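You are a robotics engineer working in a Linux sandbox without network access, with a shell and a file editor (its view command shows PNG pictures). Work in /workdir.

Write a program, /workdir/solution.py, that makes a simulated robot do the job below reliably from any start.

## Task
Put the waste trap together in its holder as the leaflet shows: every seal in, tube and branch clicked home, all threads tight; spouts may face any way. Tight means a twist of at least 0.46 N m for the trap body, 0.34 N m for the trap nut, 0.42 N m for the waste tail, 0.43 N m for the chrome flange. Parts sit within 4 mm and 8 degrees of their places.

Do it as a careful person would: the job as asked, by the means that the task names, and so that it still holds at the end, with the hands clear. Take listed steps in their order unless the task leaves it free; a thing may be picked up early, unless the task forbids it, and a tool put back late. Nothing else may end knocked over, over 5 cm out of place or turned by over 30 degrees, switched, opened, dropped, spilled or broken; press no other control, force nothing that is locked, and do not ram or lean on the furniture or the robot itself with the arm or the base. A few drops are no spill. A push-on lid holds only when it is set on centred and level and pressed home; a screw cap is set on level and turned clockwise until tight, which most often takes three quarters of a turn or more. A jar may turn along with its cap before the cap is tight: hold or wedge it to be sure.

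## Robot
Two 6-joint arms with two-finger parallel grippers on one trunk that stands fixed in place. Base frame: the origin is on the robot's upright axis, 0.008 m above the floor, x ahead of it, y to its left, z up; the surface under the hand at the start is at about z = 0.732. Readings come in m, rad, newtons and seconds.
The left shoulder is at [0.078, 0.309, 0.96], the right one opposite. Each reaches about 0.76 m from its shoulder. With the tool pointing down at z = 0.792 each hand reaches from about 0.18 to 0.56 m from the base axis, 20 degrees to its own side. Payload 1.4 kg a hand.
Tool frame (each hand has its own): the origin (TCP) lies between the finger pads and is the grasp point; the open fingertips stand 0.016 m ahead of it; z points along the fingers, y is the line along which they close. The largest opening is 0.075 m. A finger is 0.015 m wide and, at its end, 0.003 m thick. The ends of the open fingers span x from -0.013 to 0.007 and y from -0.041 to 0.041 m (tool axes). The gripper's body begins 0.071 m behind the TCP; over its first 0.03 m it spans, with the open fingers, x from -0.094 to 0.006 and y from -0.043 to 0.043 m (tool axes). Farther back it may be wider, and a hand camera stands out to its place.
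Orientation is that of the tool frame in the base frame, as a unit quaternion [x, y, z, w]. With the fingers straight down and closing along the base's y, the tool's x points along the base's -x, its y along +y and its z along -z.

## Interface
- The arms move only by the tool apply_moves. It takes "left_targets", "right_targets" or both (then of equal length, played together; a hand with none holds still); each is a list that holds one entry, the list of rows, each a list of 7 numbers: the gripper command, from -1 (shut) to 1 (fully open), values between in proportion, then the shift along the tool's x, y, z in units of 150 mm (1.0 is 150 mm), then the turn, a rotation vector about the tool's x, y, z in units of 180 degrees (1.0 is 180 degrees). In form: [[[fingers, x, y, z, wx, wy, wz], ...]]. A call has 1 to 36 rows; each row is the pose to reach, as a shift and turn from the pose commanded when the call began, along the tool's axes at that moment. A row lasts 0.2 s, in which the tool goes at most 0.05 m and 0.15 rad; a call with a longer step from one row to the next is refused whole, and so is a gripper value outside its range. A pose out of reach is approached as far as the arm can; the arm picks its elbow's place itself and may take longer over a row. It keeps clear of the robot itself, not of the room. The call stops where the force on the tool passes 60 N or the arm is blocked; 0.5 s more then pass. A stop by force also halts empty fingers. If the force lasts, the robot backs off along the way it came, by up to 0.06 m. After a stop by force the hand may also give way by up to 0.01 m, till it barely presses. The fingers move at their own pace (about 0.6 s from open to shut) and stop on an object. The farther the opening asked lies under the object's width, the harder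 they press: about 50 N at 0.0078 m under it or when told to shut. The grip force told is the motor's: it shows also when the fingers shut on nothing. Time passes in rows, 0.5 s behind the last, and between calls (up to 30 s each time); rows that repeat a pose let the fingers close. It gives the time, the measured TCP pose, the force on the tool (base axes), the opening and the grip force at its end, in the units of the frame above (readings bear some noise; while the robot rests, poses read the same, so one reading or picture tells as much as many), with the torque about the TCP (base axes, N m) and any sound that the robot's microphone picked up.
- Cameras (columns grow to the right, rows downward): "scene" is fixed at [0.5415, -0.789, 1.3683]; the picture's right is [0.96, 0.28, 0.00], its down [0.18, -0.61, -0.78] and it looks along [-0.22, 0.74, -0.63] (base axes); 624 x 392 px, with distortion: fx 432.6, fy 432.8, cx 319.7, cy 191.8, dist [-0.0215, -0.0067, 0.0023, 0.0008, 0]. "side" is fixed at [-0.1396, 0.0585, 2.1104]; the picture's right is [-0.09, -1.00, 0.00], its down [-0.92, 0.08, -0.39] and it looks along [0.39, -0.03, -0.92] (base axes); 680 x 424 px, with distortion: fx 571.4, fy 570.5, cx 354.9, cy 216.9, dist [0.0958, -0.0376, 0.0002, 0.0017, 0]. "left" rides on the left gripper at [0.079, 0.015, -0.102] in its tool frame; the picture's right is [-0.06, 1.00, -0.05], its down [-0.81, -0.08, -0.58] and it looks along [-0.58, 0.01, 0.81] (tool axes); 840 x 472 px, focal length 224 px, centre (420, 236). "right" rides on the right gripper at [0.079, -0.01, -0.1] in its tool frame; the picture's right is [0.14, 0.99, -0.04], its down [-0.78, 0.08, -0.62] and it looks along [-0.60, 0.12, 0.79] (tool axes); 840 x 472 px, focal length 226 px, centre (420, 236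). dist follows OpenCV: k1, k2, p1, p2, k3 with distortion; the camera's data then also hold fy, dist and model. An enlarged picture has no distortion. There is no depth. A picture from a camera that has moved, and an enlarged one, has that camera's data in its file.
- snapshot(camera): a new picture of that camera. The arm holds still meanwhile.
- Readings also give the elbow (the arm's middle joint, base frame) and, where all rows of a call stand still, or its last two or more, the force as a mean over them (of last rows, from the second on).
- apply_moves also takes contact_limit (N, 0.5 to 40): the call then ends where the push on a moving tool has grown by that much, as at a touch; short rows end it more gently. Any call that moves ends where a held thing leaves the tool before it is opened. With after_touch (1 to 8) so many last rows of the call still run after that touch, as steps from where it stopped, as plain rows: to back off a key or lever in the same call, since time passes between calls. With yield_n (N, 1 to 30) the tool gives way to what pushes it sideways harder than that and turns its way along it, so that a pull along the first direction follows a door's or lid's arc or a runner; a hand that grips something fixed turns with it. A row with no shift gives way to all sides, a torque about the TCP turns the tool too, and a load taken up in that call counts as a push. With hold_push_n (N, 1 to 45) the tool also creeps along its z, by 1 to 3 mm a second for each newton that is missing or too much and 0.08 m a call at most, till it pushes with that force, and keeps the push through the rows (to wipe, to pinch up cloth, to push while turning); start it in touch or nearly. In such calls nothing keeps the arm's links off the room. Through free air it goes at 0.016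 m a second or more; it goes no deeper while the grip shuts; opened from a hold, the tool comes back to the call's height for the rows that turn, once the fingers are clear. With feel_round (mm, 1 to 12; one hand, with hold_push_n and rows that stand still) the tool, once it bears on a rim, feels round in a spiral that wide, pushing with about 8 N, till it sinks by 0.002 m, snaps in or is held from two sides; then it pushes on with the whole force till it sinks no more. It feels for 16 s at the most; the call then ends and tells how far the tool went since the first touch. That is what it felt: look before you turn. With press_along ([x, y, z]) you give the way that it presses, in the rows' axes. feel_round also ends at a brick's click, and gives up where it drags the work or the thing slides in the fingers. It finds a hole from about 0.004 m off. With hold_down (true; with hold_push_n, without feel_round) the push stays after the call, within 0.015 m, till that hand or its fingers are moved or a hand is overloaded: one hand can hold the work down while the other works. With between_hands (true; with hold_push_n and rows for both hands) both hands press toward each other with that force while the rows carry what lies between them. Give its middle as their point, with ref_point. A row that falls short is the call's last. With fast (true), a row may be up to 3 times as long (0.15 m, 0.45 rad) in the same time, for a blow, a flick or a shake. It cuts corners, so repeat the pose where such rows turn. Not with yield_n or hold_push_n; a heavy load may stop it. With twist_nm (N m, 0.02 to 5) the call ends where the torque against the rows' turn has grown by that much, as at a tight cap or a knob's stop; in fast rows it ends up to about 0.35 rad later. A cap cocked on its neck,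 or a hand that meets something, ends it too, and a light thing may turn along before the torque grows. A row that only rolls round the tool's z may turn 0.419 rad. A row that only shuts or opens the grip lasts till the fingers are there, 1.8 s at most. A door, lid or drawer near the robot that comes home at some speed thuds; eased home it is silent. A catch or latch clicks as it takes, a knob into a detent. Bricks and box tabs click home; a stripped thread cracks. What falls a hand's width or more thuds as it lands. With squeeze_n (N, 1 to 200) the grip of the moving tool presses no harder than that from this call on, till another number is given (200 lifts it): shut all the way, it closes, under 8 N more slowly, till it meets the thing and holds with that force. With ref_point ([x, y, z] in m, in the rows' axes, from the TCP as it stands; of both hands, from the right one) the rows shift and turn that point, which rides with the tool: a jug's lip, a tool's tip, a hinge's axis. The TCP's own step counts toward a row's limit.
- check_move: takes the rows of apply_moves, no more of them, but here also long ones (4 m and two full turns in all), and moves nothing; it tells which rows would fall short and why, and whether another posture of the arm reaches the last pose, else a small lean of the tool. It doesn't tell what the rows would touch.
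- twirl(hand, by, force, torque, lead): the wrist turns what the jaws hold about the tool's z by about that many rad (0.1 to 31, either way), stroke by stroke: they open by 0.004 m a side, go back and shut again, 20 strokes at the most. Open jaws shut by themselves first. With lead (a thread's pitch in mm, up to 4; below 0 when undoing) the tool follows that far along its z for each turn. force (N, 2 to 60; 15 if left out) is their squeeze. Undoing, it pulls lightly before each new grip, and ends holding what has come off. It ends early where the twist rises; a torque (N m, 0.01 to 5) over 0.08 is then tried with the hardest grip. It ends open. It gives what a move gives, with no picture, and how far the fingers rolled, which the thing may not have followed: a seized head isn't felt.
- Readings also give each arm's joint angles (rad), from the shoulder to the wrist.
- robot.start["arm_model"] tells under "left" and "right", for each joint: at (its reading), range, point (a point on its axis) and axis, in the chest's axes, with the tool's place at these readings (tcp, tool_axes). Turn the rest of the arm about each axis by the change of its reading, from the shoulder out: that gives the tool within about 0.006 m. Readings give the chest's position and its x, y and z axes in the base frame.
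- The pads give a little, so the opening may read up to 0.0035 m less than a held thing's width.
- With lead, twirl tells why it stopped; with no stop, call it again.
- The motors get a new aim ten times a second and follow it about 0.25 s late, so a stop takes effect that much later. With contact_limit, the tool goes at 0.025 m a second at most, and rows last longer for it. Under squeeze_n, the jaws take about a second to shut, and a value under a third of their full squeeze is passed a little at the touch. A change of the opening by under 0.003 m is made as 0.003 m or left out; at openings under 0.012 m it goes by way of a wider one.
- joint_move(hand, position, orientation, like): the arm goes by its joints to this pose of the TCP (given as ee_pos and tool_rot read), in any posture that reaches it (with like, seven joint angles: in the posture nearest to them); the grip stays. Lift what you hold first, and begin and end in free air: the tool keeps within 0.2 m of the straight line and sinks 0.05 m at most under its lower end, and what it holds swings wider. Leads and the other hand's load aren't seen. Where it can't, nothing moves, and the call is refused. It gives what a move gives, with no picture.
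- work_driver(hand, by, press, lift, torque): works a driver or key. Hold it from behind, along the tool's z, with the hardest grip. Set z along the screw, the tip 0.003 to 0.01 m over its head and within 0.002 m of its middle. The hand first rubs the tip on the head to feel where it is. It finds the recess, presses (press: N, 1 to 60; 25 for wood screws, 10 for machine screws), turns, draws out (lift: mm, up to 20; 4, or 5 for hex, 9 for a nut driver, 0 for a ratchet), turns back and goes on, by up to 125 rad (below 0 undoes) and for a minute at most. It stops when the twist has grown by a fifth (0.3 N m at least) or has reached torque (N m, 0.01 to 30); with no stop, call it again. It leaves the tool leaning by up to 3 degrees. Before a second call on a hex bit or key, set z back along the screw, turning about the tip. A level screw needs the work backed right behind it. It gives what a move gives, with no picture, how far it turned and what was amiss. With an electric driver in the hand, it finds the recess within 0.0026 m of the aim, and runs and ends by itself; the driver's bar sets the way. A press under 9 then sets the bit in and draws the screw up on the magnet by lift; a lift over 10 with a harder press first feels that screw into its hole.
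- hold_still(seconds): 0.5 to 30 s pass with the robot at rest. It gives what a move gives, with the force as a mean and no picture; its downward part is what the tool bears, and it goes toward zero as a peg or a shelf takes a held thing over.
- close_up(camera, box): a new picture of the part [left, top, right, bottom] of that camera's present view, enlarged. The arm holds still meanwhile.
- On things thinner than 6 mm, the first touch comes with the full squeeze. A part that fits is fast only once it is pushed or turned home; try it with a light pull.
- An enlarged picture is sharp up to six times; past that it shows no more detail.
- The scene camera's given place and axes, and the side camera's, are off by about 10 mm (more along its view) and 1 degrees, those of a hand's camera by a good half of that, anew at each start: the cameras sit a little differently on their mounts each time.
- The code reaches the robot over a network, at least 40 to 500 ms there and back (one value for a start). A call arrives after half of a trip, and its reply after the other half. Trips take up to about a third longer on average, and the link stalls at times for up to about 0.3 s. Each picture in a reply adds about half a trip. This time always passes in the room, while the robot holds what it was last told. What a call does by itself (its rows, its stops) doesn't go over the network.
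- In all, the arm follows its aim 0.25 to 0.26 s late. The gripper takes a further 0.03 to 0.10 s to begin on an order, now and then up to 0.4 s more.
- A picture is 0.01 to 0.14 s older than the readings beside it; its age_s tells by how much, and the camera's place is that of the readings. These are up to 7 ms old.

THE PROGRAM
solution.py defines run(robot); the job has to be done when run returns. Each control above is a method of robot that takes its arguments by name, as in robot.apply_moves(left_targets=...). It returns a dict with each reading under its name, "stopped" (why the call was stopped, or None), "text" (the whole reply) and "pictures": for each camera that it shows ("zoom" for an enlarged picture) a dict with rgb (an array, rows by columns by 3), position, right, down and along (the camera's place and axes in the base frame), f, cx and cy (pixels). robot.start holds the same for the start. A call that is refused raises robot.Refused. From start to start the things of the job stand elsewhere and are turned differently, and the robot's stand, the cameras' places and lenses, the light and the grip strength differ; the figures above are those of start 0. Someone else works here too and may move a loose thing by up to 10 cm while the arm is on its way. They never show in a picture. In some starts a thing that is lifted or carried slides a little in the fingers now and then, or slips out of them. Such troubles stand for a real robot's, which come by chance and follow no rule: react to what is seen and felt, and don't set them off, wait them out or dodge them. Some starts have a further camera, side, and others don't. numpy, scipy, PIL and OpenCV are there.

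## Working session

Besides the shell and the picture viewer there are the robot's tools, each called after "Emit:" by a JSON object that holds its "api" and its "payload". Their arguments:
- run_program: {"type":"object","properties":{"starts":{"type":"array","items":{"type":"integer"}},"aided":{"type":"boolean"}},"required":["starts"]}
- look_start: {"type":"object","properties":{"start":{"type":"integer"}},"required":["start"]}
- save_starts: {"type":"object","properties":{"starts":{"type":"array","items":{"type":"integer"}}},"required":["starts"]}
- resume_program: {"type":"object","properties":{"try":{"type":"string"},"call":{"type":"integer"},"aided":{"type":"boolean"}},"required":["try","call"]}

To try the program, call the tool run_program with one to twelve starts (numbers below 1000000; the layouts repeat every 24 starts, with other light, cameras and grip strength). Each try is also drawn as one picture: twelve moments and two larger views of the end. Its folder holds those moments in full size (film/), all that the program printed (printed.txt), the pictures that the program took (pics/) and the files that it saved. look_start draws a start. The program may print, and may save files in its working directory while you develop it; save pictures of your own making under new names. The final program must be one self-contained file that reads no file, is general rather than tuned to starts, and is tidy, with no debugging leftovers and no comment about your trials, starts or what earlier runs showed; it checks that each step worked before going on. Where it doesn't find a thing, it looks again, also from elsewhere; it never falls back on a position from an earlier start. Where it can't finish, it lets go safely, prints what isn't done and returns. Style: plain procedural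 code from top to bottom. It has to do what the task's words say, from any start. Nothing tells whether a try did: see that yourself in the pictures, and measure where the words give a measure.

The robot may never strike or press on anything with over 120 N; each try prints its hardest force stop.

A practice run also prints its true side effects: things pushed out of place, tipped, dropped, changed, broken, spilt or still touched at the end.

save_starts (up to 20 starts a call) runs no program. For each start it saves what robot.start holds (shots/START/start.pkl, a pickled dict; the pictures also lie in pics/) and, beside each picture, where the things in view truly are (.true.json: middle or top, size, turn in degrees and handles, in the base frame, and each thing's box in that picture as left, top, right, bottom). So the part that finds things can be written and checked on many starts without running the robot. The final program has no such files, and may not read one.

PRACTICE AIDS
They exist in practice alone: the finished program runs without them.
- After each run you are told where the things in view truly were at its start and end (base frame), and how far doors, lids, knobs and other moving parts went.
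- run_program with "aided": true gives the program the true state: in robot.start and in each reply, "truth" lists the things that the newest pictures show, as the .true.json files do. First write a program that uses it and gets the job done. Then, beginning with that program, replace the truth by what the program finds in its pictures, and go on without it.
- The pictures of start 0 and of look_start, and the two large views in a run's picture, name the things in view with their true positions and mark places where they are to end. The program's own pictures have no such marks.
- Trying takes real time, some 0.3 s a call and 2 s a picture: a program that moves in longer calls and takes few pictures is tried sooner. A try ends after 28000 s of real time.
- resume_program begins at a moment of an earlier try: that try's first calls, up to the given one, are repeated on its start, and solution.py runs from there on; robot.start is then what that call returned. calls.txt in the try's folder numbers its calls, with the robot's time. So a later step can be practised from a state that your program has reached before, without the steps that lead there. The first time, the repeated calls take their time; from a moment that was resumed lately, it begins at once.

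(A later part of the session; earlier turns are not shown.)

```bash
cd /workdir && cat src/a_kin.py src/b_arm.py
```

```text
import cv2
import numpy as np
from scipy import ndimage
from scipy.optimize import linear_sum_assignment
from scipy.spatial.transform import Rotation

MM = 0.001
DEG = np.pi / 180
UP = np.array([0.0, 0.0, 1.0])
HANDS = ("left", "right")
SIDE = {"left": 1, "right": -1}
FULL_GAP = 0.075
PINCH = np.array([0.0, 0.0, 0.008])  # the spot between the pads through which a held part's axis runs

# Arm: swing, shoulder, elbow, wrist pitch, wrist yaw, roll (the same signs for both arms).
UPPER_ARM, FOREARM, ELBOW_KINK = 0.264, 0.2522, 0.2402
WRIST_LINK, HAND_LINK, HAND_OFFSET = 0.074, 0.1664, 0.044
JOINT_LOW = np.array([-2.0, -1.536, 0.45, -1.536, -1.536, -2.059])
JOINT_HIGH = np.array([2.0, 2.059, 3.054, 1.536, 1.536, 2.059])

# What the program knows: the robot, its last reply, the hands, the board and the parts.
world = {}


# ---------------------------------------------------------------- geometry

def unit(v):
    return v / np.maximum(np.linalg.norm(v, axis=-1, keepdims=True), 1e-12)


def turn(vector):
    return Rotation.from_rotvec(vector).as_matrix()


def turn_vector(matrix):
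    return Rotation.from_matrix(matrix).as_rotvec()


def heading(angle):
    return np.stack([np.cos(angle), np.sin(angle), 0.0 * angle], -1)


def tool_axes(azimuth, lean):
    """Tool axes with a level closing line; the fingers lean from straight down toward the azimuth."""
    azimuth, lean = np.broadcast_arrays(np.asarray(azimuth, float), np.asarray(lean, float))
    ahead, cos, sin = heading(azimuth), np.cos(lean)[..., None], np.sin(lean)[..., None]
    return np.stack([-cos * ahead - sin * UP, heading(azimuth + np.pi / 2), sin * ahead - cos * UP], -1)


def shoulder(hand):
    return np.array([0.06, 0.3 * SIDE[hand], 0.96])


def arm_at(hand, q):
    """Tool position, tool axes, and the shoulder, elbow, wrist and hand joints' places."""
    swing, lift, bend, pitch, yaw, roll = np.moveaxis(np.asarray(q, float), -1, 0)
    out, across = heading(swing), heading(swing + np.pi / 2)

    def direction(angle):
        return np.sin(angle)[..., None] * out + np.cos(angle)[..., None] * UP

    root = shoulder(hand) + 0.02 * out
    elbow = root + UPPER_ARM * direction(lift)
    wrist = elbow + FOREARM * direction(lift + bend - ELBOW_KINK)
    link, level_x = direction(lift + bend + pitch), direction(lift + bend + pitch + np.pi / 2)
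    knuckle = wrist + WRIST_LINK * link
    z = np.cos(yaw)[..., None] * link + np.sin(yaw)[..., None] * across
    x = np.cos(roll)[..., None] * level_x + np.sin(roll)[..., None] * np.cross(z, level_x)
    axes = np.stack([x, np.cross(z, x), z], -1)
    return knuckle + HAND_LINK * z + HAND_OFFSET * x, axes, np.stack([root, elbow, wrist, knuckle], -2)


def joints_for(hand, position, axes):
    x, z = axes[..., 0], axes[..., 2]
    knuckle = position - HAND_LINK * z - HAND_OFFSET * x - shoulder(hand)
    swing = np.arctan2(knuckle[..., 1], knuckle[..., 0])
    out, across = heading(swing), heading(swing + np.pi / 2)
    yaw = np.arcsin(np.clip((z * across).sum(-1), -1, 1))
    link = np.arctan2((z * out).sum(-1), z[..., 2])
    link = np.where(link < -np.pi / 4, link + 2 * np.pi, link)
    far = (knuckle * out).sum(-1) - 0.02 - WRIST_LINK * np.sin(link)
    high = knuckle[..., 2] - WRIST_LINK * np.cos(link)
    bend = np.arccos(np.clip((far ** 2 + high ** 2 - UPPER_ARM ** 2 - FOREARM ** 2) / (2 * UPPER_ARM * FOREARM), -1, 1))
    lift = np.arctan2(far, high) - np.arctan2(FOREARM * np.sin(bend), UPPER_ARM + FOREARM * np.cos(bend))
    level_x = np.cos(link)[..., None] * out - np.sin(link)[..., None] * UP
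    roll = np.arctan2((x * np.cross(z, level_x)).sum(-1), (x * level_x).sum(-1))
    return np.stack([swing, lift, bend + ELBOW_KINK, link - lift - bend - ELBOW_KINK, yaw, roll], -1)


def joint_room(q):
    """How far, in rad, the joint that is nearest to an end of its range is from it."""
    return np.minimum(q - JOINT_LOW, JOINT_HIGH - q).min(-1)


# ---------------------------------------------------------------- readings and motion

JOINT_STIFFNESS = np.array([80.0, 80.0, 80.0, 10.0, 10.0, 10.0])  # N m per rad by which the command leads a joint
JOINT_LAG = np.array([0.22, 0.78, 0.66, 0.44, 0.4, 0.42]) * DEG  # how far friction holds a joint back
JOINT_DROOP = np.array([0, 0.18, 0.2, 0, 0, 0]) * DEG
JOINT_PLAY = np.array([0.17, 0, 0, 0, 0, 0]) * DEG  # how far a link that gravity does not load trails its motor
JOINT_SAG = (0.5, 1.9, 2.1)  # degrees per metre of lever, for shoulder, elbow and wrist
FINE_JOINTS = [1, 3, 4]  # the joints that take small steps well
WIND_UP = 0.05  # the gears give by this share of the command's lead


def call(control, **arguments):
    reply = getattr(world["robot"], control)(**arguments)
    if "time_s" in reply:
        world["reply"] = reply
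        world["heard"] += "".join(line for line in reply["text"].splitlines() if line.startswith("heard"))
    return reply


def clicked():
    return "snap" in world["heard"] or "click" in world["heard"]


def reading(hand, name):
    return np.array(world["reply"][f"{hand}_{name}"], float)


def read_joints(hand):
    return joints_for(hand, reading(hand, "ee_pos"), Rotation.from_quat(reading(hand, "tool_rot")).as_matrix())


def trailing(hand):
    """How far the links are behind their motors."""
    return world[hand]["play"] + WIND_UP * (world[hand]["aim"] - read_joints(hand))


def joint_errors(hand, q, fit):
    """What the true joint angles have beyond the motors' readings: zero offsets and sag."""
    _, axes, (root, elbow, wrist, knuckle) = arm_at(hand, q)
    out, weight = heading(q[0]), knuckle + 0.06 * axes[:, 2]
    levers = np.array([0.0, (0.6 * elbow + 0.6 * wrist + weight - 2.2 * root) @ out,
                       (0.5 * wrist + weight - 1.5 * elbow) @ out, (weight - wrist) @ out, 0.0, 0.0])
    return DEG * (fit[:6] + levers * np.array([0.0, *fit[12:15], 0.0, 0.0]))


def true_joints(hand):
    q = read_joints(hand) - trailing(hand)
    return q + joint_errors(hand, q, world[hand]["fit"])


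def true_pose(hand):
    return arm_at(hand, true_joints(hand))[:2]


def motor_joints(hand, q):
    fit = world[hand]["fit"]
    return q - joint_errors(hand, q - joint_errors(hand, q, fit), fit)


def command(hand, waypoints, gap=None, grip=None, speed=1.0, rest=0, **options):
    """Lead the commanded joints through the waypoints, and return why the motion was stopped, if it was.

    The fingers go to the opening grip before the arm moves, or to the opening gap on the way.
    """
    state = world[hand]
    state["gap"] = next(opening for opening in (grip, gap, state["gap"]) if opening is not None)
    line = [state["aim"]] * (1 if grip is None else 2)
    for q in waypoints:
        q = np.clip(q + max(JOINT_LOW[2] - q[2], 0) * np.array([0, -0.5, 1, -0.5, 0, 0]), JOINT_LOW, JOINT_HIGH)
        positions, axes, _ = arm_at(hand, np.linspace(line[-1], q, 9))
        shift = np.linalg.norm(np.diff(positions, axis=0), axis=1).max()
        swing = np.linalg.norm(turn_vector(axes[1:] @ axes[:-1].transpose(0, 2, 1)), axis=1).max()
        steps = max(1, int(np.ceil(8 * max(shift / 0.045, swing / 0.14) / speed)))
        line += list(np.linspace(line[-1], q, steps + 1)[1:])
    line = line[1:] + [line[-1]] * rest
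    for first in range(0, len(line), 36):
        chunk = np.array(line[first:first + 36])
        origin, frame, _ = arm_at(hand, state["aim"])
        positions, axes, _ = arm_at(hand, chunk)
        rows = np.c_[np.full(len(chunk), 2 * state["gap"] / FULL_GAP - 1), (positions - origin) @ frame / 0.15,
                     turn_vector(frame.T @ axes) / np.pi]
        reply = call("apply_moves", **{f"{hand}_targets": [rows.tolist()]}, **options)
        for aim in chunk:
            lead = state["lead"] + aim - state["aim"]
            state.update(aim=aim, lead=np.clip(lead, -JOINT_LAG, JOINT_LAG))
            state["play"] = np.clip(state["play"] + lead - state["lead"], -JOINT_PLAY, JOINT_PLAY)
        if reply["stopped"]:
            state.update(aim=read_joints(hand), lead=0.0, stopped=True)
        check_hold(hand)
        if reply["stopped"]:
            return reply["stopped"]
    return None


def renew_command(hand):
    """After a stop the commanded pose is only roughly known. In free air, set it to the pose that is read."""
    q = read_joints(hand)
    try:
        call("joint_move", hand=hand, position=reading(hand, "ee_pos").tolist(), orientation=reading(hand, "tool_rot").tolist(),
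             like=reading(hand, "joint angles").tolist())
    except world["robot"].Refused:
        return
    world[hand].update(aim=q, lead=0.0, stopped=False)


def work_point(hand, q):
    """Where the held part's foot is, or else the spot between the fingertips."""
    position, axes, _ = arm_at(hand, q)
    return position + axes @ (world[hand]["load"]["foot"] if world[hand]["load"] else PINCH)


def jacobian(hand, q):
    """How the work point moves with each joint."""
    return (work_point(hand, q + 1e-5 * np.eye(6)) - work_point(hand, q)).T / 1e-5


def fine_step(hand, q, shift, joints=FINE_JOINTS):
    """The turns of some joints that shift the work point; two joints see to the level part of the shift only."""
    step = np.zeros(6)
    step[joints] = np.linalg.lstsq(jacobian(hand, q)[:len(joints), joints], shift[:len(joints)], rcond=0.1)[0]
    return step


def without_jerks(hand, waypoints):
    """Swing and elbow jerk when they are asked for a small step: leave such steps to shoulder and wrist."""
    path, now = np.array(waypoints), true_joints(hand)
    for joint in np.eye(6)[[0, 2]]:
        spared = (path - now) * joint
        other = path - spared + [fine_step(hand, q, jacobian(hand, q) @ step) for q, step in zip(path, spared)]
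        askew = np.linalg.norm(arm_at(hand, other)[1][..., 2] - arm_at(hand, path)[1][..., 2], axis=1).max()
        if askew < 1.5 * DEG and np.abs(work_point(hand, other) - work_point(hand, path)).max() < 0.5 * MM:
            path = other
    return path


def effort(hand, q, push, twist):
    """The lead with which the joints press down with a push (N) and turn clockwise with a twist (N m)."""
    upright = turn_vector(arm_at(hand, q + 1e-5 * np.eye(6))[1] @ arm_at(hand, q)[1].T)[:, 2] / 1e-5
    return -(push * jacobian(hand, q)[2] + twist * upright) / JOINT_STIFFNESS


def go(hand, waypoints, push=0.0, twist=0.0, **options):
    """Move through true joint angles, leading each joint by what its friction holds back."""
    path, last = [], read_joints(hand) - trailing(hand)
    way = np.clip((world[hand]["aim"] - last + JOINT_DROOP) / (JOINT_LAG + JOINT_PLAY), -1, 1)
    for q, force, torque, _ in zip(without_jerks(hand, waypoints), *np.broadcast_arrays(push, twist, range(len(waypoints)))):
        motors = motor_joints(hand, q)
        way, last = np.clip(way + (motors - last) / (0.12 * DEG), -1, 1), motors
        path.append(motors + (JOINT_LAG + JOINT_PLAY) * way - JOINT_DROOP + effort(hand, q, force, torque))
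    return command(hand, path, **options)


def miss(hand, q):
    """The way from the work point to where the true joint angles q would have it."""
    return work_point(hand, q) - work_point(hand, true_joints(hand))


def is_at(hand, q, sideways, upward):
    way = miss(hand, q)
    return np.hypot(*way[:2]) < sideways * MM and abs(way[2]) < upward * MM


def settle(hand, q, sideways=1.2, upward=1.6, tries=4):
    """Correct the command until the work point is within so many millimetres of where the joint angles q have it."""
    if not is_at(hand, q, 7, 9):
        go(hand, [q], speed=0.3)
    for _ in range(tries):
        if is_at(hand, q, sideways, upward):
            break
        joints = FINE_JOINTS[1:] if is_at(hand, q, np.inf, upward) else FINE_JOINTS
        step = np.clip(fine_step(hand, true_joints(hand), miss(hand, q), joints), -1.5 * DEG, 1.5 * DEG)
        lead = world[hand]["aim"] - read_joints(hand) + JOINT_DROOP
        slack = np.clip(JOINT_LAG - lead * np.sign(step), 0, None) * np.sign(step)
        start = world[hand]["aim"] + slack * np.clip(np.abs(step) / (0.12 * DEG), 0, 1)
        if command(hand, [start + share * step for share in (0.4, 0.9)]):
            break


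def rise(hand, height, **options):
    position, axes = true_pose(hand)
    for _ in range(3):
        start = true_pose(hand)[0]
        if not go(hand, [joints_for(hand, start + share * (position + height * UP - start), axes)
                         for share in (0.15, 0.5, 0.85, 1)], **options):
            break


def wake(robot):
    world.clear()
    world.update(robot=robot, reply=robot.start, heard="", fitted=["trap cup"], missing=set())
    for hand in HANDS:
        model, picture = robot.start["arm_model"][hand], robot.start["pictures"][hand]
        axes = Rotation.from_matrix(np.transpose(model["tool_axes"])).as_matrix()
        position = np.add(model["tcp"], robot.start["chest position"])
        world[hand] = dict(aim=read_joints(hand), lead=0.0, play=0.0, gap=FULL_GAP, load=None, stopped=False,
                           fit=np.r_[np.zeros(12), JOINT_SAG], lens=picture,
                           mount=(axes.T @ (picture["position"] - position), axes.T @ told_axes(picture)))


# ---------------------------------------------------------------- cameras

def told_axes(picture):
    return Rotation.from_matrix(np.transpose([picture["right"], picture["down"], picture["along"]])).as_matrix()


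def camera_on(hand, q, fit):
    """Place and axes of a hand's camera at true joint angles."""
    position, axes, _ = arm_at(hand, q)
    place, frame = world[hand]["mount"]
    axes = axes @ turn(fit[9:12] * DEG)
    return position + axes @ (place + fit[6:9] * MM), axes @ frame


def locate_camera(view, fit=None):
    hand, q = view["hand"], view["motors"]
    fit = world[hand]["fit"] if fit is None else fit
    view["q"] = q + joint_errors(hand, q, fit)
    view["place"], view["axes"] = camera_on(hand, view["q"], fit)
    return view


def project(view, points):
    """Array coordinates (column, row) of points in a view."""
    seen = (points - view["place"]) @ view["axes"]
    return view["f"] * seen[..., :2] / np.maximum(seen[..., 2:], 1e-6) + view["centre"]


def rays(view, pixels):
    flat = (np.asarray(pixels, float) - view["centre"]) / view["f"]
    return unit(np.concatenate([flat, np.ones_like(flat[..., :1])], -1)) @ view["axes"].T


def look(hand, around=None):
    """A picture of the hand's camera, enlarged on the points given."""
    if around is None:
        picture = call("snapshot", camera=hand)["pictures"][hand]
    else:
        lens = world[hand]["lens"]
        size = np.array(lens["rgb"].shape[1::-1])
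        wide = locate_camera(dict(hand=hand, motors=read_joints(hand), f=lens["f"], centre=size / 2))
        pixels = np.clip(project(wide, np.reshape(around, (-1, 3))), 0, size)
        half = size / 2 * np.clip((np.ptp(pixels, axis=0) / size).max(), 1 / 6, 0.95)
        middle = np.clip((pixels.min(0) + pixels.max(0)) / 2, half, size - half)
        box = [int(round(v)) for v in (*(middle - half), *(middle + half))]
        picture = call("close_up", camera=hand, box=box)["pictures"]["zoom"]
    place, frame = world[hand]["mount"]
    axes = told_axes(picture) @ frame.T
    return locate_camera(dict(hand=hand, rgb=picture["rgb"], f=picture["f"], gap=float(reading(hand, "finger_gap")),
                              centre=np.array([picture["cx"], picture["cy"]]) - 0.5,
                              motors=joints_for(hand, picture["position"] - axes @ place, axes) - trailing(hand)))
```

```bash
cd /workdir && cat src/d_shape.py src/e_fit.py
```

```text
# ---------------------------------------------------------------- the parts

def ring(inner, outer, height):
    return [(inner, 0), (outer, 0), (outer, height), (inner, height)]


# Half sections of the parts, (radius, height) in mm.
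SECTIONS = {
    "trap cup": [(0, 18), (29.5, 18), (29.5, 36.2), (25.1, 36.2), (25.1, 51), (24.05, 52), (21.5, 52), (21.5, 19), (0, 19)],
    "black cup seal": ring(26.2, 29.5, 4),
    "trap body": [(26.2, 0), (29.5, 0), (29.5, 14), (27.5, 14), (27.5, 45), (22.5, 50), (20.55, 50), (20.55, 64), (19.45, 65),
                  (17.45, 65), (16.4, 64), (16.4, 30)],
    "dip tube": [(13.05, 0), (15, 0), (16, 1), (16, 69), (15, 70), (13.05, 70)],
    "red pipe seal": ring(17, 20, 5),
    "yellow slip ring": ring(17, 20, 4),
    "trap nut": [(21.7, 0), (25.5, 0), (25.5, 22), (23.5, 24), (16.55, 24), (16.55, 20.8), (21.7, 20.8)],
    "hose branch": [(16.6, 0), (20.5, 0), (20.5, 37), (25.5, 37), (25.5, 40), (20.6, 40), (20.6, 54.8), (19.45, 56), (14.4, 56),
                    (14.4, 20)],
    "blue washer": ring(21.65, 25.5, 4),
    "waste tail": [(21.7, 0), (25.5, 0), (25.5, 18), (19.5, 18), (19.5, 41), (18.5, 42), (17.45, 42), (16.4, 41), (16.4, 14),
                   (21.7, 14)],
    "overflow collar": ring(20.3, 25.5, 20),
    "orange sink seal": ring(20.55, 27, 6),
    "chrome flange": [(12.85, 0), (15.4, 0), (15.4, 20), (29, 20), (29, 26.5), (27.4, 28), (16, 28), (12.85, 24.9)],
    "basin stopper": [(0, 0), (11.4, 0), (11.4, 9.8), (19, 9.8), (19, 12.8), (16.5, 14.9), (7.5, 14.9), (7.5, 25.9),
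                      (5.9, 27.5), (0, 27.5)],
}

# Spouts: height of the centre line, radius, reach from the part's axis.
SPOUTS = {"trap body": (30 * MM, 14 * MM, 52 * MM), "hose branch": (20 * MM, 10 * MM, 48 * MM),
          "overflow collar": (10 * MM, 7.5 * MM, 45 * MM)}
# The thin rings are laid out on wooden bars.
RINGS = ("black cup seal", "red pipe seal", "yellow slip ring", "blue washer", "orange sink seal")
BAR_HEIGHT = 8 * MM
# Tints (see tint) and their spreads; the parts not listed are white.
WHITE = (0, -0.03, 5.3), (0.15, 0.18, 0.55)
GREY = (0, 0, 4.9), (0.15, 0.18, 0.42)
BLACK = (-0.1, -0.08, 3.7), (0.36, 0.3, 0.55)
TINTS = {"black cup seal": BLACK, "basin stopper": BLACK, "dip tube": GREY, "overflow collar": GREY,
         "chrome flange": ((0, -0.05, 5.1), (0.22, 0.28, 0.9)), "red pipe seal": ((1.0, -0.3, 4.3), (0.33, 0.6, 0.6)),
         "orange sink seal": ((0.5, -0.9, 5.05), (0.17, 0.7, 0.5)), "yellow slip ring": ((0.06, -0.8, 5.35), (0.13, 0.45, 0.5)),
         "blue washer": ((-0.65, 0.5, 4.8), (0.4, 0.25, 0.6)), "paper": ((0, -0.05, 5.45), (0.15, 0.18, 0.35)),
         "board": ((-0.7, -0.4, 4.6), (0.25, 0.3, 0.7))}
BOARD_HALF = np.array([0.1725, 0.38])
# In the leaflet's order: the part over or into whose rim each one goes, and how far under that rim its foot ends, in mm.
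SEATS = {"black cup seal": ("trap cup", 16), "trap body": ("trap cup", 12.5), "dip tube": ("trap body", 26.5),
         "red pipe seal": ("dip tube", 43.5), "yellow slip ring": ("dip tube", 38.5), "trap nut": ("dip tube", 54),
         "hose branch": ("dip tube", 16), "blue washer": ("hose branch", 15.5), "waste tail": ("hose branch", 12),
         "overflow collar": ("waste tail", 23), "orange sink seal": ("waste tail", 3), "chrome flange": ("waste tail", 17),
         "basin stopper": ("chrome flange", 10)}
# The radius, in mm, at which each part meets that rim.
BORES = {"black cup seal": 26, "trap body": 26.2, "dip tube": 16, "red pipe seal": 16.6, "yellow slip ring": 16.5, "trap nut": 16.5,
         "hose branch": 16.6, "blue washer": 21.3, "waste tail": 21.4, "overflow collar": 20, "orange sink seal": 20.2,
         "chrome flange": 15.4, "basin stopper": 11.4}
GOES_INSIDE = ("dip tube", "chrome flange", "basin stopper")
CLICKS = ("dip tube", "hose branch")
TIGHT = {"trap body": 0.46, "trap nut": 0.34, "waste tail": 0.42, "chrome flange": 0.43}
THREAD_LENGTH, THREAD_TURN = 6.5 * MM, 910 * DEG
MOUTHS = {"trap nut": 20.8 * MM}  # height of the edge that meets the rim, where this is not the foot


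def section(name):
    return np.array(SECTIONS[name], float) * MM


def height_of(name):
    return section(name)[:, 1].max()


def radius_of(name):
    return section(name)[:, 0].max()


def solid(name, foot, axis=UP):
    return dict(name=name, foot=np.array(foot, float), axis=np.array(axis, float), spout=np.zeros(3))


def middle_of(part):
    return part["foot"] + part["axis"] * height_of(part["name"]) / 2


def across_axes(axis):
    first = unit(np.cross(axis, [0.6, 0.8, 0.0] if abs(axis[2]) > 0.5 else UP))
    return first, np.cross(axis, first)


def box_around(part, margin):
    first, second = across_axes(part["axis"])
    angles = np.arange(8)[:, None] * np.pi / 4
    rim = (radius_of(part["name"]) + margin) * (np.cos(angles) * first + np.sin(angles) * second)
    return part["foot"] + np.r_[rim - margin * part["axis"], rim + (height_of(part["name"]) + margin) * part["axis"]]


def cylinders_of(part):
    """Cylinders (foot, axis, radius, length) that enclose a part and its spout."""
    shapes = [(part["foot"], part["axis"], radius_of(part["name"]), height_of(part["name"]))]
    if part["spout"].any():
        height, radius, reach = SPOUTS[part["name"]]
        shapes.append((part["foot"] + height * part["axis"] + 0.02 * part["spout"], part["spout"], radius, reach - 0.02))
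    return shapes


def cylinder_distance(points, foot, axis, radius, length):
    offset = points - foot
    along = offset @ axis
    out = np.sqrt(np.maximum(np.einsum("...i,...i", offset, offset) - along ** 2, 0)) - radius
    beyond = np.abs(along - length / 2) - length / 2
    return np.hypot(np.maximum(out, 0), np.maximum(beyond, 0)) + np.minimum(np.maximum(out, beyond), 0)


# ---------------------------------------------------------------- fitting a part's edges to a picture

def inside_part(part, points):
    filled = world.setdefault("filled", {})
    if part["name"] not in filled:
        corners = np.int32(np.round(section(part["name"]) / (0.1 * MM)))
        filled[part["name"]] = cv2.erode(cv2.fillPoly(np.zeros((800, 400), np.uint8), [corners + 2], 1), np.ones((5, 5))) > 0
    offset = points - part["foot"]
    height = offset @ part["axis"]
    radius = np.sqrt(np.maximum((offset ** 2).sum(-1) - height ** 2, 0))
    return filled[part["name"]][np.clip(height * 1e4 + 2.5, 0, 799).astype(int), np.clip(radius * 1e4 + 2.5, 5, 399).astype(int)]


def behind_hand(view, points):
    position, axes, _ = arm_at(view["hand"], view["q"])
    start = (points - position) @ axes
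    way = (view["place"] - position) @ axes - start
    half = view["gap"] / 2
    pieces = [[(0, -side, 0, -half), (0, side, 0.35, half + 0.009), (1, 0, 0, 0.008), (0, 0, 1, 0.017), (-1, 0, 1, 0.019)]
              for side in (-1, 1)]
    pieces.append([(0, 0, 1, -0.055), (1, 0, 0, 0.014), (0, 1, 0, 0.07), (0, -1, 0, 0.07), (-1, 0, 0, 0.1)])
    hidden = np.zeros(len(points), bool)
    for planes in map(np.array, pieces):
        slope = way @ planes[:, :3].T
        meet = (planes[:, 3] - start @ planes[:, :3].T) / np.where(np.abs(slope) < 1e-9, 1e-9, slope)
        hidden |= np.where(slope < 0, meet, 0).max(1) < np.where(slope >= 0, meet, 1).min(1)
    return hidden


def in_picture(view, points, border=3):
    pixels = project(view, points)
    return ((pixels > border) & (pixels < np.array(view["rgb"].shape[1::-1]) - 1 - border)).all(-1)


def visible_edges(part, view, others=(), spacing=1.5 * MM):
    """Points on the part's rims and flanks that the view can show, and the edges' directions there."""
    corners, axis = section(part["name"]), part["axis"]
    eye = view["place"] - part["foot"]
    toward = unit(eye - (eye @ axis) * axis)
    sideways, points, directions = np.cross(axis, toward), [], []
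    for (radius, height), (next_radius, next_height) in zip(corners, np.roll(corners, -1, axis=0)):
        if radius > 0:
            angles = np.linspace(0, 2 * np.pi, int(2 * np.pi * radius / spacing), endpoint=False)[:, None]
            points.append(height * axis + radius * (np.cos(angles) * toward + np.sin(angles) * sideways))
            directions.append(np.cos(angles) * sideways - np.sin(angles) * toward)
        if radius == next_radius > 0 and next_height - height > 2.5 * MM and eye @ toward > 1.5 * radius:
            heights = np.arange(height + spacing / 4, next_height, spacing / 2)[:, None]
            cos = radius / (eye @ toward)
            for side in (-1, 1):
                points.append(heights * axis + radius * (cos * toward + side * np.sqrt(1 - cos ** 2) * sideways))
                directions.append(axis + 0 * heights)
    points, directions = part["foot"] + np.concatenate(points), np.concatenate(directions)
    keep = in_picture(view, points) & ~behind_hand(view, points)
    points, directions = points[keep], directions[keep]
    lengths = np.r_[np.arange(0.5, 12, 0.7), np.arange(12, 90, 1.5)][:, None, None] * MM
    sight = points + lengths * unit(view["place"] - points)
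    keep = ~np.any([inside_part(thing, sight).any(0) for thing in (part, *others)], axis=0)
    return points[keep], directions[keep]


def edge_normals(view, points, directions):
    along = unit(project(view, points + 0.1 * MM * directions) - project(view, points))
    return along[..., ::-1] * [1, -1]


def edge_tensor(rgb, blur):
    """Products of the colour gradients, (xx, xy, yy) per pixel, in units of the picture's grain."""
    smooth = cv2.GaussianBlur(np.float32(rgb), (0, 0), blur)
    dx, dy = cv2.Scharr(smooth, -1, 1, 0) / 32, cv2.Scharr(smooth, -1, 0, 1) / 32
    tensor = np.stack([(dx * dx).sum(-1), (dx * dy).sum(-1), (dy * dy).sum(-1)], -1)
    return tensor / np.float32(4 * np.median(tensor[::3, ::3, 0] + tensor[::3, ::3, 2]) + 2.0)


def edge_strength(tensor, normals):
    x, y = normals[..., 0], normals[..., 1]
    across = tensor[..., 0] * x * x + 2 * tensor[..., 1] * x * y + tensor[..., 2] * y * y
    along = tensor[..., 0] + tensor[..., 2] - across
    return np.maximum(np.sqrt(np.maximum(across, 0)) - 1.5 * np.sqrt(np.maximum(along, 0)), 0)


def nearest_edges(view, pixels, normals, reach):
    """For each point, how many pixels along its normal the likeliest edge lies, and how clear that is."""
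    if "tensor" not in view:
        view["tensor"] = edge_tensor(view["rgb"], 0.9)
    steps = np.arange(-np.ceil(reach) - 1, np.ceil(reach) + 1.5, 0.5)
    spots = np.float32(pixels[:, None] + steps[:, None] * normals[:, None])
    strength = edge_strength(cv2.remap(view["tensor"], spots, None, cv2.INTER_LINEAR), normals[:, None])
    before, here, after = strength[:, :-2], strength[:, 1:-1], strength[:, 2:]
    clear = np.where((here >= before) & (here > after), here / (here + 2), 0)
    rows, best = np.arange(len(pixels)), (clear * np.exp(-0.7 * (steps[1:-1] / reach) ** 2)).argmax(1)
    before, here, after = before[rows, best], here[rows, best], after[rows, best]
    return steps[1:-1][best] + 0.25 * np.clip((after - before) / np.maximum(2 * here - before - after, 1e-6), -1, 1), clear[rows, best]


def pixels_per_metre(view, point):
    return view["f"] / ((point - view["place"]) @ view["axes"][:, 2])


def moved(part, shift, rotation=np.zeros(3), pivot=None):
    pivot, matrix = middle_of(part) if pivot is None else pivot, turn(rotation)
    return dict(part, foot=pivot + shift + matrix @ (part["foot"] - pivot), axis=matrix @ part["axis"], spout=matrix @ part["spout"])


def edge_maps(view, shrink):
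    """For twelve directions, how much clearer than its surroundings an edge is at each pixel of the shrunk picture."""
    small = cv2.resize(view["rgb"], None, fx=shrink, fy=shrink, interpolation=cv2.INTER_AREA)
    tensor, maps = edge_tensor(small, 0.8), []
    for angle in np.arange(12) * np.pi / 12:
        strength = edge_strength(tensor, np.float32([np.cos(angle), np.sin(angle)]))
        strength = strength / (strength + 2)
        maps.append(cv2.GaussianBlur(strength, (0, 0), 0.8) - cv2.GaussianBlur(strength, (0, 0), 5))
    return maps


def direction_bins(view, points, directions):
    normals = edge_normals(view, points, directions)
    return np.round(np.arctan2(normals[..., 1], normals[..., 0]) * 12 / np.pi).astype(int) % 12


def rough_shift(view, points, directions, sideways, depth):
    """The shift of some edges, within the limits across and along the view, that best covers the picture's edges."""
    if len(points) < 10:
        return np.zeros(3)
    centre = points.mean(0)
    shrink = min(1.0, 2000 / pixels_per_metre(view, centre))
    reach = int(sideways * shrink * pixels_per_metre(view, centre)) + 1
    maps = [np.pad(one, reach + 40) for one in edge_maps(view, shrink)]
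    last_pixel = np.array(maps[0].shape[::-1]) - 2 * reach - 1
    bins, offsets = direction_bins(view, points, directions), np.arange(-reach, reach + 1)
    likely = 1 - 0.2 * (offsets[:, None] ** 2 + offsets ** 2) / reach ** 2
    line, best = unit(centre - view["place"]), (-np.inf, np.zeros(3))
    for farther in np.linspace(-depth, depth, 2 * int(depth / (0.012 * np.linalg.norm(centre - view["place"]))) + 3):
        pixels = np.round((project(view, points + farther * line) + 0.5) * shrink - 0.5).astype(int) + 40
        total = np.zeros_like(likely)
        for (column, row), direction in zip(np.clip(pixels, 0, last_pixel), bins):
            total += maps[direction][row:row + len(offsets), column:column + len(offsets)]
        total *= likely * (1 - 0.1 * (farther / depth) ** 2)
        row, column = np.unravel_index(total.argmax(), total.shape)
        if total.max() > best[0]:
            there = centre + farther * line
            across = view["axes"][:, :2] @ offsets[[column, row]] / (shrink * pixels_per_metre(view, there))
            best = (total.max(), farther * line + across)
    return best[1]


def fit_edges(sightings, pivot, shift_spread, tilt_spread, reaches=(1.5, 1.0, 0.7, 0.5, 0.4), finder=nearest_edges):
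    """Shift and turn about the pivot that bring edges (view, points, directions) onto those in the pictures.

    The third result is the share of the edges that were found.
    """
    spread, total = np.r_[np.broadcast_to(shift_spread, 3), np.broadcast_to(tilt_spread, 3)], np.zeros(6)
    sightings = [sighting for sighting in sightings if len(sighting[1]) >= 10]
    if not sightings:
        return total[:3], total[3:], 0.0
    for reach in reaches:
        matrix, slopes, misses, weights = turn(total[3:]), [], [], []
        for view, points, directions in sightings:
            levers, scale = (points - pivot) @ matrix.T, pixels_per_metre(view, pivot)
            points = pivot + total[:3] + levers
            pixels, normals = project(view, points), edge_normals(view, points, directions @ matrix.T)
            miss, clear = finder(view, pixels, normals, max(reach * MM * scale, 1.0 + reach))
            slope = np.transpose([((project(view, points + 1e-5 * e) - pixels) * normals).sum(1) * 1e5 for e in np.eye(3)])
            blur = max(0.35 * reach * MM * scale, 0.5)
            slopes.append(np.c_[slope, np.cross(levers, slope)] / blur)
            misses.append(miss / blur)
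            weights.append(clear)
        slopes, misses, weights, step = np.concatenate(slopes), np.concatenate(misses), np.concatenate(weights), np.zeros(6)
        for _ in range(4):
            weighted = slopes * (0.3 * weights / (1 + (misses - slopes @ step) ** 2) ** 2)[:, None]
            step = np.linalg.solve(weighted.T @ slopes + np.diag(spread ** -2.0), weighted.T @ misses - total / spread ** 2)
        total += step
    return total[:3], total[3:], float(np.mean(np.minimum(2 * weights, 1) * (np.abs(misses - slopes @ step) < 1.5)))


def group_edges(parts, view, others, spacing=1.5 * MM):
    edges = [visible_edges(part, view, [p for p in (*parts, *others) if p is not part], spacing) for part in parts]
    return np.concatenate([e[0] for e in edges]), np.concatenate([e[1] for e in edges])


def refine(parts, views, others=(), shift_spread=5 * MM, tilt_spread=0.5 * DEG, **options):
    """Move a rigid group of parts onto the edges in the views. Returns it and the share of its edges that were found."""
    pivot = middle_of(parts[-1])
    sightings = [(view, *group_edges(parts, view, others)) for view in views]
    shift, rotation, share = fit_edges(sightings, pivot, shift_spread, tilt_spread, **options)
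    return [moved(part, shift, rotation, pivot) for part in parts], share


def measure(parts, view, others=(), sideways=8 * MM, depth=8 * MM, tilt_spread=0.5 * DEG):
    """Find a rigid group of parts near where it is expected in a view."""
    shift = rough_shift(view, *group_edges(parts, view, others, 2 * MM), sideways, depth)
    return refine([moved(part, shift) for part in parts], [view], others, tilt_spread=tilt_spread)
```

```bash
cd /workdir && cat src/h_plan.py src/i_survey.py
```

```text
# ---------------------------------------------------------------- keeping clear of things

# Spheres (x, y, z, radius) in mm along the tool's axes; a finger's y counts from its pad.
FINGER_SPHERES = np.array([(x, radius - 0.3, z, radius) for z, radius, xs in [
    (14.5, 1.5, (5, 0, -5)), (8, 2.5, (4.5, -4, -11)), (0, 3.5, (3.5, -7, -17)), (-12, 5, (2.5, -12, -26)),
    (-28, 9, (0, -19, -38)), (-48, 13, (-3, -28, -53)), (-70, 15, (-5, -40, -72))] for x in xs]) * MM
HAND_SPHERES = np.array([(-19, 20, -90, 30), (-19, -20, -90, 30), (-69, 20, -90, 30), (-69, -20, -90, 30), (-44, 0, -125, 46),
                         (-44, 0, -166, 48), (20, 0, -120, 24), (50, 0, -114, 22)]) * MM


def load_spheres(load):
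    name, (first, second) = load["name"], across_axes(load["axis"])
    angles, size = np.arange(10)[:, None] * np.pi / 5, min(6 * MM, height_of(name) / 2)
    rim = (radius_of(name) - size) * (np.cos(angles) * first + np.sin(angles) * second)
    spheres = [np.c_[load["foot"] + rim + height * load["axis"], np.full(10, size)] for height in (size, height_of(name) - size)]
    return np.vstack(spheres + [np.r_[foot + axis * (length - radius / 2), 1.2 * radius] for foot, axis, radius, length in cylinders_of(load)[1:]])


def box_distance(points, half):
    outside = np.abs(points) - half
    return np.linalg.norm(np.maximum(outside, 0), axis=-1) + np.minimum(outside.max(-1), 0)


def room_distance(points, ignore):
    """Distance from the parts, their bars, the holder, the leaflet, what stands beside the board, and the robot's trunk."""
    board, along = world["board"], world["board"]["axes"][:, 1]
    shapes = [shape for part in world["parts"].values() for shape in cylinders_of(part)[part["name"] in ignore:]]
    for ring_place in world["bars"]:
        half = radius_of(ring_place["name"]) + 5 * MM
        shapes.append((ring_place["foot"] - 6 * MM * UP - half * along, along, 7.5 * MM, 2 * half))
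    local = (points - board["centre"]) @ board["axes"]
    far, aside, high = local[..., 0], np.abs(local[..., 1]), local[..., 2]
    nearest = np.minimum.reduce([
        box_distance(local - [0.0425, 0, 0], [0.05, 0.05, 0.016]),
        np.maximum.reduce([0.47 * (high + 0.011) - 0.88 * (far - 0.194), aside - 0.25, high - 0.27]),
        np.maximum.reduce([0.8 * high - 0.6 * (far - 0.21), 0.2 - far, high - 0.27]),
        np.maximum.reduce([0.85 * (high - 0.015) - 0.53 * (aside - 0.405), 0.405 - aside, -0.12 - far, high - 0.2]),
        box_distance(points - [0, 0, 0.82], [0.172, 0.47, 0.043])])
    for shape in shapes:
        nearest = np.minimum(nearest, cylinder_distance(points, *shape))
    return nearest


def clearance(hand, q, gap, load=None, ignore=()):
    """How near the arm at joint angles q, and what it holds, come to anything."""
    position, axes, joints = arm_at(hand, q)
    finger = FINGER_SPHERES + [0, gap / 2, 0, 0]
    low = np.vstack([finger, finger * [1, -1, 1, 1]] + ([load_spheres(load)] if load else []))
    lens, frame = world[hand]["mount"]
    camera = [np.r_[lens + world[hand]["fit"][6:9] * MM - behind * frame[:, 2], 18 * MM] for behind in (7 * MM, 26 * MM)]
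    local = np.vstack([low, HAND_SPHERES, *camera])
    forearm = np.array([[0, 0, 1, 0], [0, 0.25, 0.75, 0], [0, 0.5, 0.5, 0]]) @ joints
    centres = np.concatenate([position[..., None, :] + local[:, :3] @ np.swapaxes(axes, -1, -2), forearm], -2)
    radii = np.r_[local[:, 3], 0.05, 0.045, 0.045]
    over_board = centres[..., 2] - board_height() - radii
    over_board[..., :len(low)] = 5 * (over_board[..., :len(low)] + 6 * MM)  # fingers and load may come down to the board
    return np.minimum(room_distance(centres, ignore) - radii, over_board).min(-1)


def free_path(hand, goal, gap):
    """Waypoints to true joint angles that keep clear of everything."""
    start, state, rng = true_joints(hand), world[hand], np.random.default_rng(0)

    def free(q):
        return clearance(hand, q, max(gap, state["gap"]), state["load"])

    def raised(q, count):
        position, axes, _ = arm_at(hand, q)
        shifts = rng.uniform(0.01, 0.2, (count, 1)) * UP - rng.uniform(-0.02, 0.16, (count, 1)) * heading(q[0])
        return joints_for(hand, position + shifts, np.broadcast_to(axes, (count, 3, 3)))

    def costs(vias):
        corners = np.concatenate([np.broadcast_to(start, vias[:, :1].shape), vias, np.broadcast_to(goal, vias[:, :1].shape)], 1)
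        path = np.concatenate([np.linspace(corners[:, i], corners[:, i + 1], 10 + 8 * (i == 1), axis=1) for i in range(3)], 1)
        places = arm_at(hand, path)[0]
        wanted = np.minimum.reduce([np.full(path.shape[:2], 0.025)] + [
            min(free(end), 0.025) - 0.002 + 0.25 * np.linalg.norm(places - arm_at(hand, end)[0], axis=-1) for end in (start, goal)])
        lacking = np.maximum(wanted - free(path), 0).max(1)
        astray = np.maximum(beyond_board(places) + 0.04, 0).mean(1) * (state["load"] is not None)
        return lacking, 200 * lacking + np.linalg.norm(np.diff(places, axis=1), axis=-1).sum(1) + 10 * astray

    vias = np.linspace(start, goal, 4)[None, 1:3]
    if costs(vias)[0][0] > 0:
        middle = raised((start + goal) / 2, 30)
        vias = np.concatenate([vias, np.stack([middle, (middle + 3 * goal) / 4], 1), np.stack([raised(start, 70), raised(goal, 70)], 1)])
        vias = np.clip(vias, JOINT_LOW + 0.08, JOINT_HIGH - 0.08)
        vias = vias[[costs(vias)[1].argmin()]]
    return [*vias[0], goal]


def travel(hand, goal, gap=None, rest=0):
    gap = world[hand]["gap"] if gap is None else gap
    for _ in range(3):
        if world[hand]["stopped"]:
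            renew_command(hand)
        if not go(hand, free_path(hand, goal, gap), gap=gap, rest=rest):
            return
        rise(hand, 0.04)
    raise RuntimeError(f"something is in the {hand} arm's way")


def park(hand):
    if np.abs(true_joints(hand) - park_joints(hand)).max() > 0.15:
        travel(hand, park_joints(hand))


def nearest_hand(spot):
    return HANDS[int(spot[1] < 0)]


def take_turn(hand):
    """Only one arm is over the board at a time."""
    park(HANDS[hand == "left"])


# ---------------------------------------------------------------- choosing grasps and viewpoints

# Where a part is held: height of the fingertips over its foot, and its width there. Rubber seals are held by the wall.
GRIPS = {name: (height * MM, width * MM) for name, (height, width) in {
    "black cup seal": (-1.2, 3.6), "trap body": (53.5, 41.3), "dip tube": (48, 32), "red pipe seal": (-1.2, 3.4),
    "yellow slip ring": (-4.5, 40), "trap nut": (6, 50.8), "hose branch": (42.5, 41.4), "blue washer": (-5, 51),
    "waste tail": (23, 38.8), "overflow collar": (4, 51), "orange sink seal": (-0.5, 6.9), "chrome flange": (15, 58),
    "basin stopper": (16, 15)}.items()}
RUBBER = ("black cup seal", "red pipe seal", "orange sink seal")
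EITHER_WAY_UP = (*RINGS, "dip tube", "overflow collar")
LEANS = np.r_[-175:50:5, 50:60:2, 60:181:5]  # finest where the arm is at the end of its reach


def opening_for(name):
    return min(FULL_GAP, GRIPS[name][1] + (11 if name in RUBBER else 22) * MM)


def as_held(name, lean, side=0):
    """A part in the tool's frame when the fingers lean by that much against its axis; a seal stands out to one side."""
    axis = np.array([-np.sin(lean), 0, -np.cos(lean)])
    height = GRIPS[name][0] + 6.6 * MM * abs(np.sin(lean)) + 8 * MM * np.cos(lean)
    aside = side * (radius_of(name) - GRIPS[name][1] / 2)
    return dict(solid(name, PINCH - height * axis + [0, aside, 0], axis), lean=lean, side=side)


def ways_to_hold(name, leans):
    return [as_held(name, lean * DEG, side) for lean in leans for side in ((-1, 1) if name in RUBBER else (0,))]


def tilted_to(axis):
    """The shortest turn from upright to the axis."""
    return turn(unit(np.cross(UP, axis) + [1e-9, 0, 0]) * np.arccos(np.clip(axis[2], -1, 1)))


def joints_holding(hand, load, foot, spin, axis=UP):
    """Joint angles that bring a held part to a place; spin is the tool's azimuth about the part's axis."""
    across = unit(np.array([0, 1, 0]) - load["axis"][1] * load["axis"])
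    axes = tilted_to(axis) @ turn(np.multiply.outer(spin, UP)) @ np.array([np.cross(across, load["axis"]), across, load["axis"]])
    position = foot - axes @ load["foot"]
    return joints_for(hand, position, np.broadcast_to(axes, (*position.shape, 3)))


def strain(hand, q, gap, load=None, ignore=()):
    """A cost for joint angles: high near obstacles and joint limits, infinite where the arm cannot be."""
    room = np.minimum(joint_room(q), joint_room(q - world[hand]["fit"][:6] * DEG))
    cost, possible = np.full(room.shape, np.inf), room > 0.03
    if possible.any():
        free, (_, _, bend, _, yaw, roll) = clearance(hand, q[possible], gap, load, ignore), q[possible].T
        cost[possible] = (np.where(free > -2 * MM, 4 * np.exp(-np.maximum(free, -0.01) / (3.5 * MM)), np.inf)
                          + 2 * np.exp(-room[possible] / 0.1) + 3 * np.maximum(1.25 - bend, 0) ** 2 + 0.3 * yaw ** 2 + 0.1 * roll ** 2)
    return cost


SPINS = np.arange(-180, 180, 8) * DEG


def best_spin(hand, load, foot, rise, axis=UP, ignore=(), carried=False):
    """Cost and spin of the best way to hold a part at a place and at some height above it."""
    feet = foot + np.array([0, 0.5, 1])[:, None, None] * rise * UP
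    q = joints_holding(hand, load, feet, SPINS, axis)
    cost = strain(hand, q, opening_for(load["name"]), load if carried else None, (load["name"], *ignore)).max(0)
    return cost.min(), SPINS[cost.argmin()]


def hover_height(part):
    """How far over its grasp the hand first looks at a part."""
    top = box_around(part, 0)[:, 2].max()
    return 0.03 + max(0.0, top - (part["foot"] + GRIPS[part["name"]][0] * part["axis"])[2])


def over_trap(part):
    return np.linalg.norm((middle_of(part) - world["parts"]["trap cup"]["foot"])[:2]) < 0.035


def best_grasp(hand, load, part):
    """The best way to get a part as it lies into this hold: cost, the pose that it is taken to have, and spin."""
    poses = [(0.0, part)]
    if abs(part["axis"][2]) < 0.7:
        poses += [(abs(angle) / 10, moved(part, 0, angle * DEG * UP)) for angle in (-28, -14, 14, 28)]
        if part["name"] in EITHER_WAY_UP:
            poses += [(cost, turned_over(pose)) for cost, pose in poses]
    elif 0 < part["axis"][2] < np.cos(3 * DEG):
        poses.append((np.arccos(part["axis"][2]) / (10 * DEG), moved(part, 0, -turn_vector(tilted_to(part["axis"])))))
    options = []
    for extra, pose in poses:
        sunk = max(0.0, board_height() - box_around(pose, 0)[:, 2].min())
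        cost, spin = best_spin(hand, load, pose["foot"] + sunk * UP, hover_height(pose), pose["axis"],
                               world["fitted"] if over_trap(pose) else ())
        options.append((cost + extra, pose, spin))
    return min(options, key=lambda option: option[0])


def turned_over(part):
    return dict(part, foot=part["foot"] + height_of(part["name"]) * part["axis"], axis=-part["axis"])


def view_from_above(hand, spot, taken=()):
    """Take a wide picture of a spot from a steep and near viewpoint that differs from those of the views taken."""
    rng = np.random.default_rng(len(taken))
    axes = tool_axes(rng.uniform(-np.pi, np.pi, 6000), rng.uniform(-30, 40, 6000) * DEG)
    position = spot + rng.uniform([-0.2, -0.2, 0.11], [0.15, 0.2, 0.2], (6000, 3))
    place, frame = world[hand]["mount"]
    sight = spot - position - axes @ place
    seen = np.einsum("ni,nij->nj", unit(sight), axes @ frame)
    q = joints_for(hand, position, axes)
    usable = (joint_room(q) > 0.12) & (np.abs(seen[:, 0]) < 0.45) & (seen[:, 1] < -0.15) & (seen[:, 1] > -0.5)
    q, sight = q[usable], sight[usable]
    worth = -unit(sight)[:, 2] - 2 * np.linalg.norm(sight, axis=1) - 100 * (clearance(hand, q, world[hand]["gap"]) < 0.02)
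    for view in taken:
        worth -= 0.6 * np.exp(-(np.linalg.norm(unit(sight) - unit(spot - view["place"]), axis=1) / 0.45) ** 2)
    if worth.max(initial=-100) < -50:
        return []
    take_turn(hand)
    travel(hand, q[worth.argmax()], rest=2)
    return [look(hand)]


# ---------------------------------------------------------------- the survey

def survey():
    """Look over the board with both hands, calibrate the arms from these pictures, and find the parts."""
    views = []
    for hand in HANDS:
        go(hand, [park_joints(hand)], gap=0.05)
    for hand in HANDS:
        mounted = False
        for pose in SURVEY_POSES:
            go(hand, [survey_joints(hand, pose)], rest=2)
            views.append(look(hand))
            if not mounted:
                fingers = finger_edges(hand, true_joints(hand), 0.085)[0]
                mounted = calibrate_mount(look(hand, np.r_[fingers, fingers + 0.02 * true_pose(hand)[1][:, 2]]))
        go(hand, [park_joints(hand)])
    calibrate([locate_camera(view) for view in views])
    find_board(views)
    find_parts(views)
    board = world["board"]
    for hand in HANDS:
        for far in (0.11, -0.09):
            spot, taken = board["centre"] + board["axes"] @ [far, 0.32 * SIDE[hand], 0], []
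            for _ in range(2):
                taken += view_from_above(hand, spot, taken)
            views += taken
    calibrate(views)
    find_board(views)
    find_parts(views)
    return views


def find_again(name, views, area):
    """Find a part that has been moved or has fallen, whichever way up it is now."""
    others = [part for other, part in world["parts"].items() if other != name]
    feet = [(name, board_height() + raised) for raised in ((0, BAR_HEIGHT) if name in RINGS else (0,))]
    guesses = standing_guesses(feet, views, area)
    if name not in EITHER_WAY_UP:
        guesses += [dict(guess, score=0.9 * guess["score"]) for guess in standing_guesses(feet, views, area, flipped=True)]
    if name not in RINGS:
        guesses += [dict(guess, score=0.9 * guess["score"]) for guess in lying_guesses(name, views, area, others)]
    log('  guesses', [(r1(g['foot'], 1e3, 0), r1(g['axis']), round(float(g['score']), 2)) for g in sorted(guesses, key=lambda g: -g['score'])[:4]])
    return [with_spout(part, views) for part in share_out(guesses, others) if part["score"] > 0.2]


def check_trap(name):
    """Look with one hand, then with the other, whether a part is on the trap."""
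    for hand in HANDS:
        (cost, spin), load = min(((fitting_spin(hand, load), load) for load in ways_to_hold(name, range(20, 61, 10))),
                                 key=lambda option: option[0][0] + option[1]["lean"])
        if cost < np.inf:
            take_turn(hand)
            travel(hand, joints_holding(hand, load, rim_for(name) + 0.04 * UP, spin), FULL_GAP, rest=1)
            if see_on_trap(hand, name):
                return True
            del world["parts"][name]
    return False


def search(name):
    """Look for a part, first round its last known place, then all over the board."""
    board, last = world["board"], world["parts"].pop(name, None)
    spots = [board["centre"] + board["axes"] @ [far, aside, 0] for aside in (-0.3, -0.15, 0.15, 0.3) for far in (-0.08, 0.09)]
    if last and name in SEATS and over_trap(last) and check_trap(name):
        return
    if last:
        spots = [np.r_[last["foot"][:2], board_height()], *sorted(spots, key=lambda spot: np.linalg.norm(spot - last["foot"]))]
    for spot in spots:
        hand, views = nearest_hand(spot), []
        for _ in range(3):
            views += view_from_above(hand, spot, views)
        dbg_views(views)
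        for part in find_again(name, views, np.array([spot[:2] - 0.15, spot[:2] + 0.15])) if views else []:
            world["parts"][name] = part
            world["missing"].discard(name)
            return
    raise RuntimeError(f"the {name} is nowhere to be seen")
```

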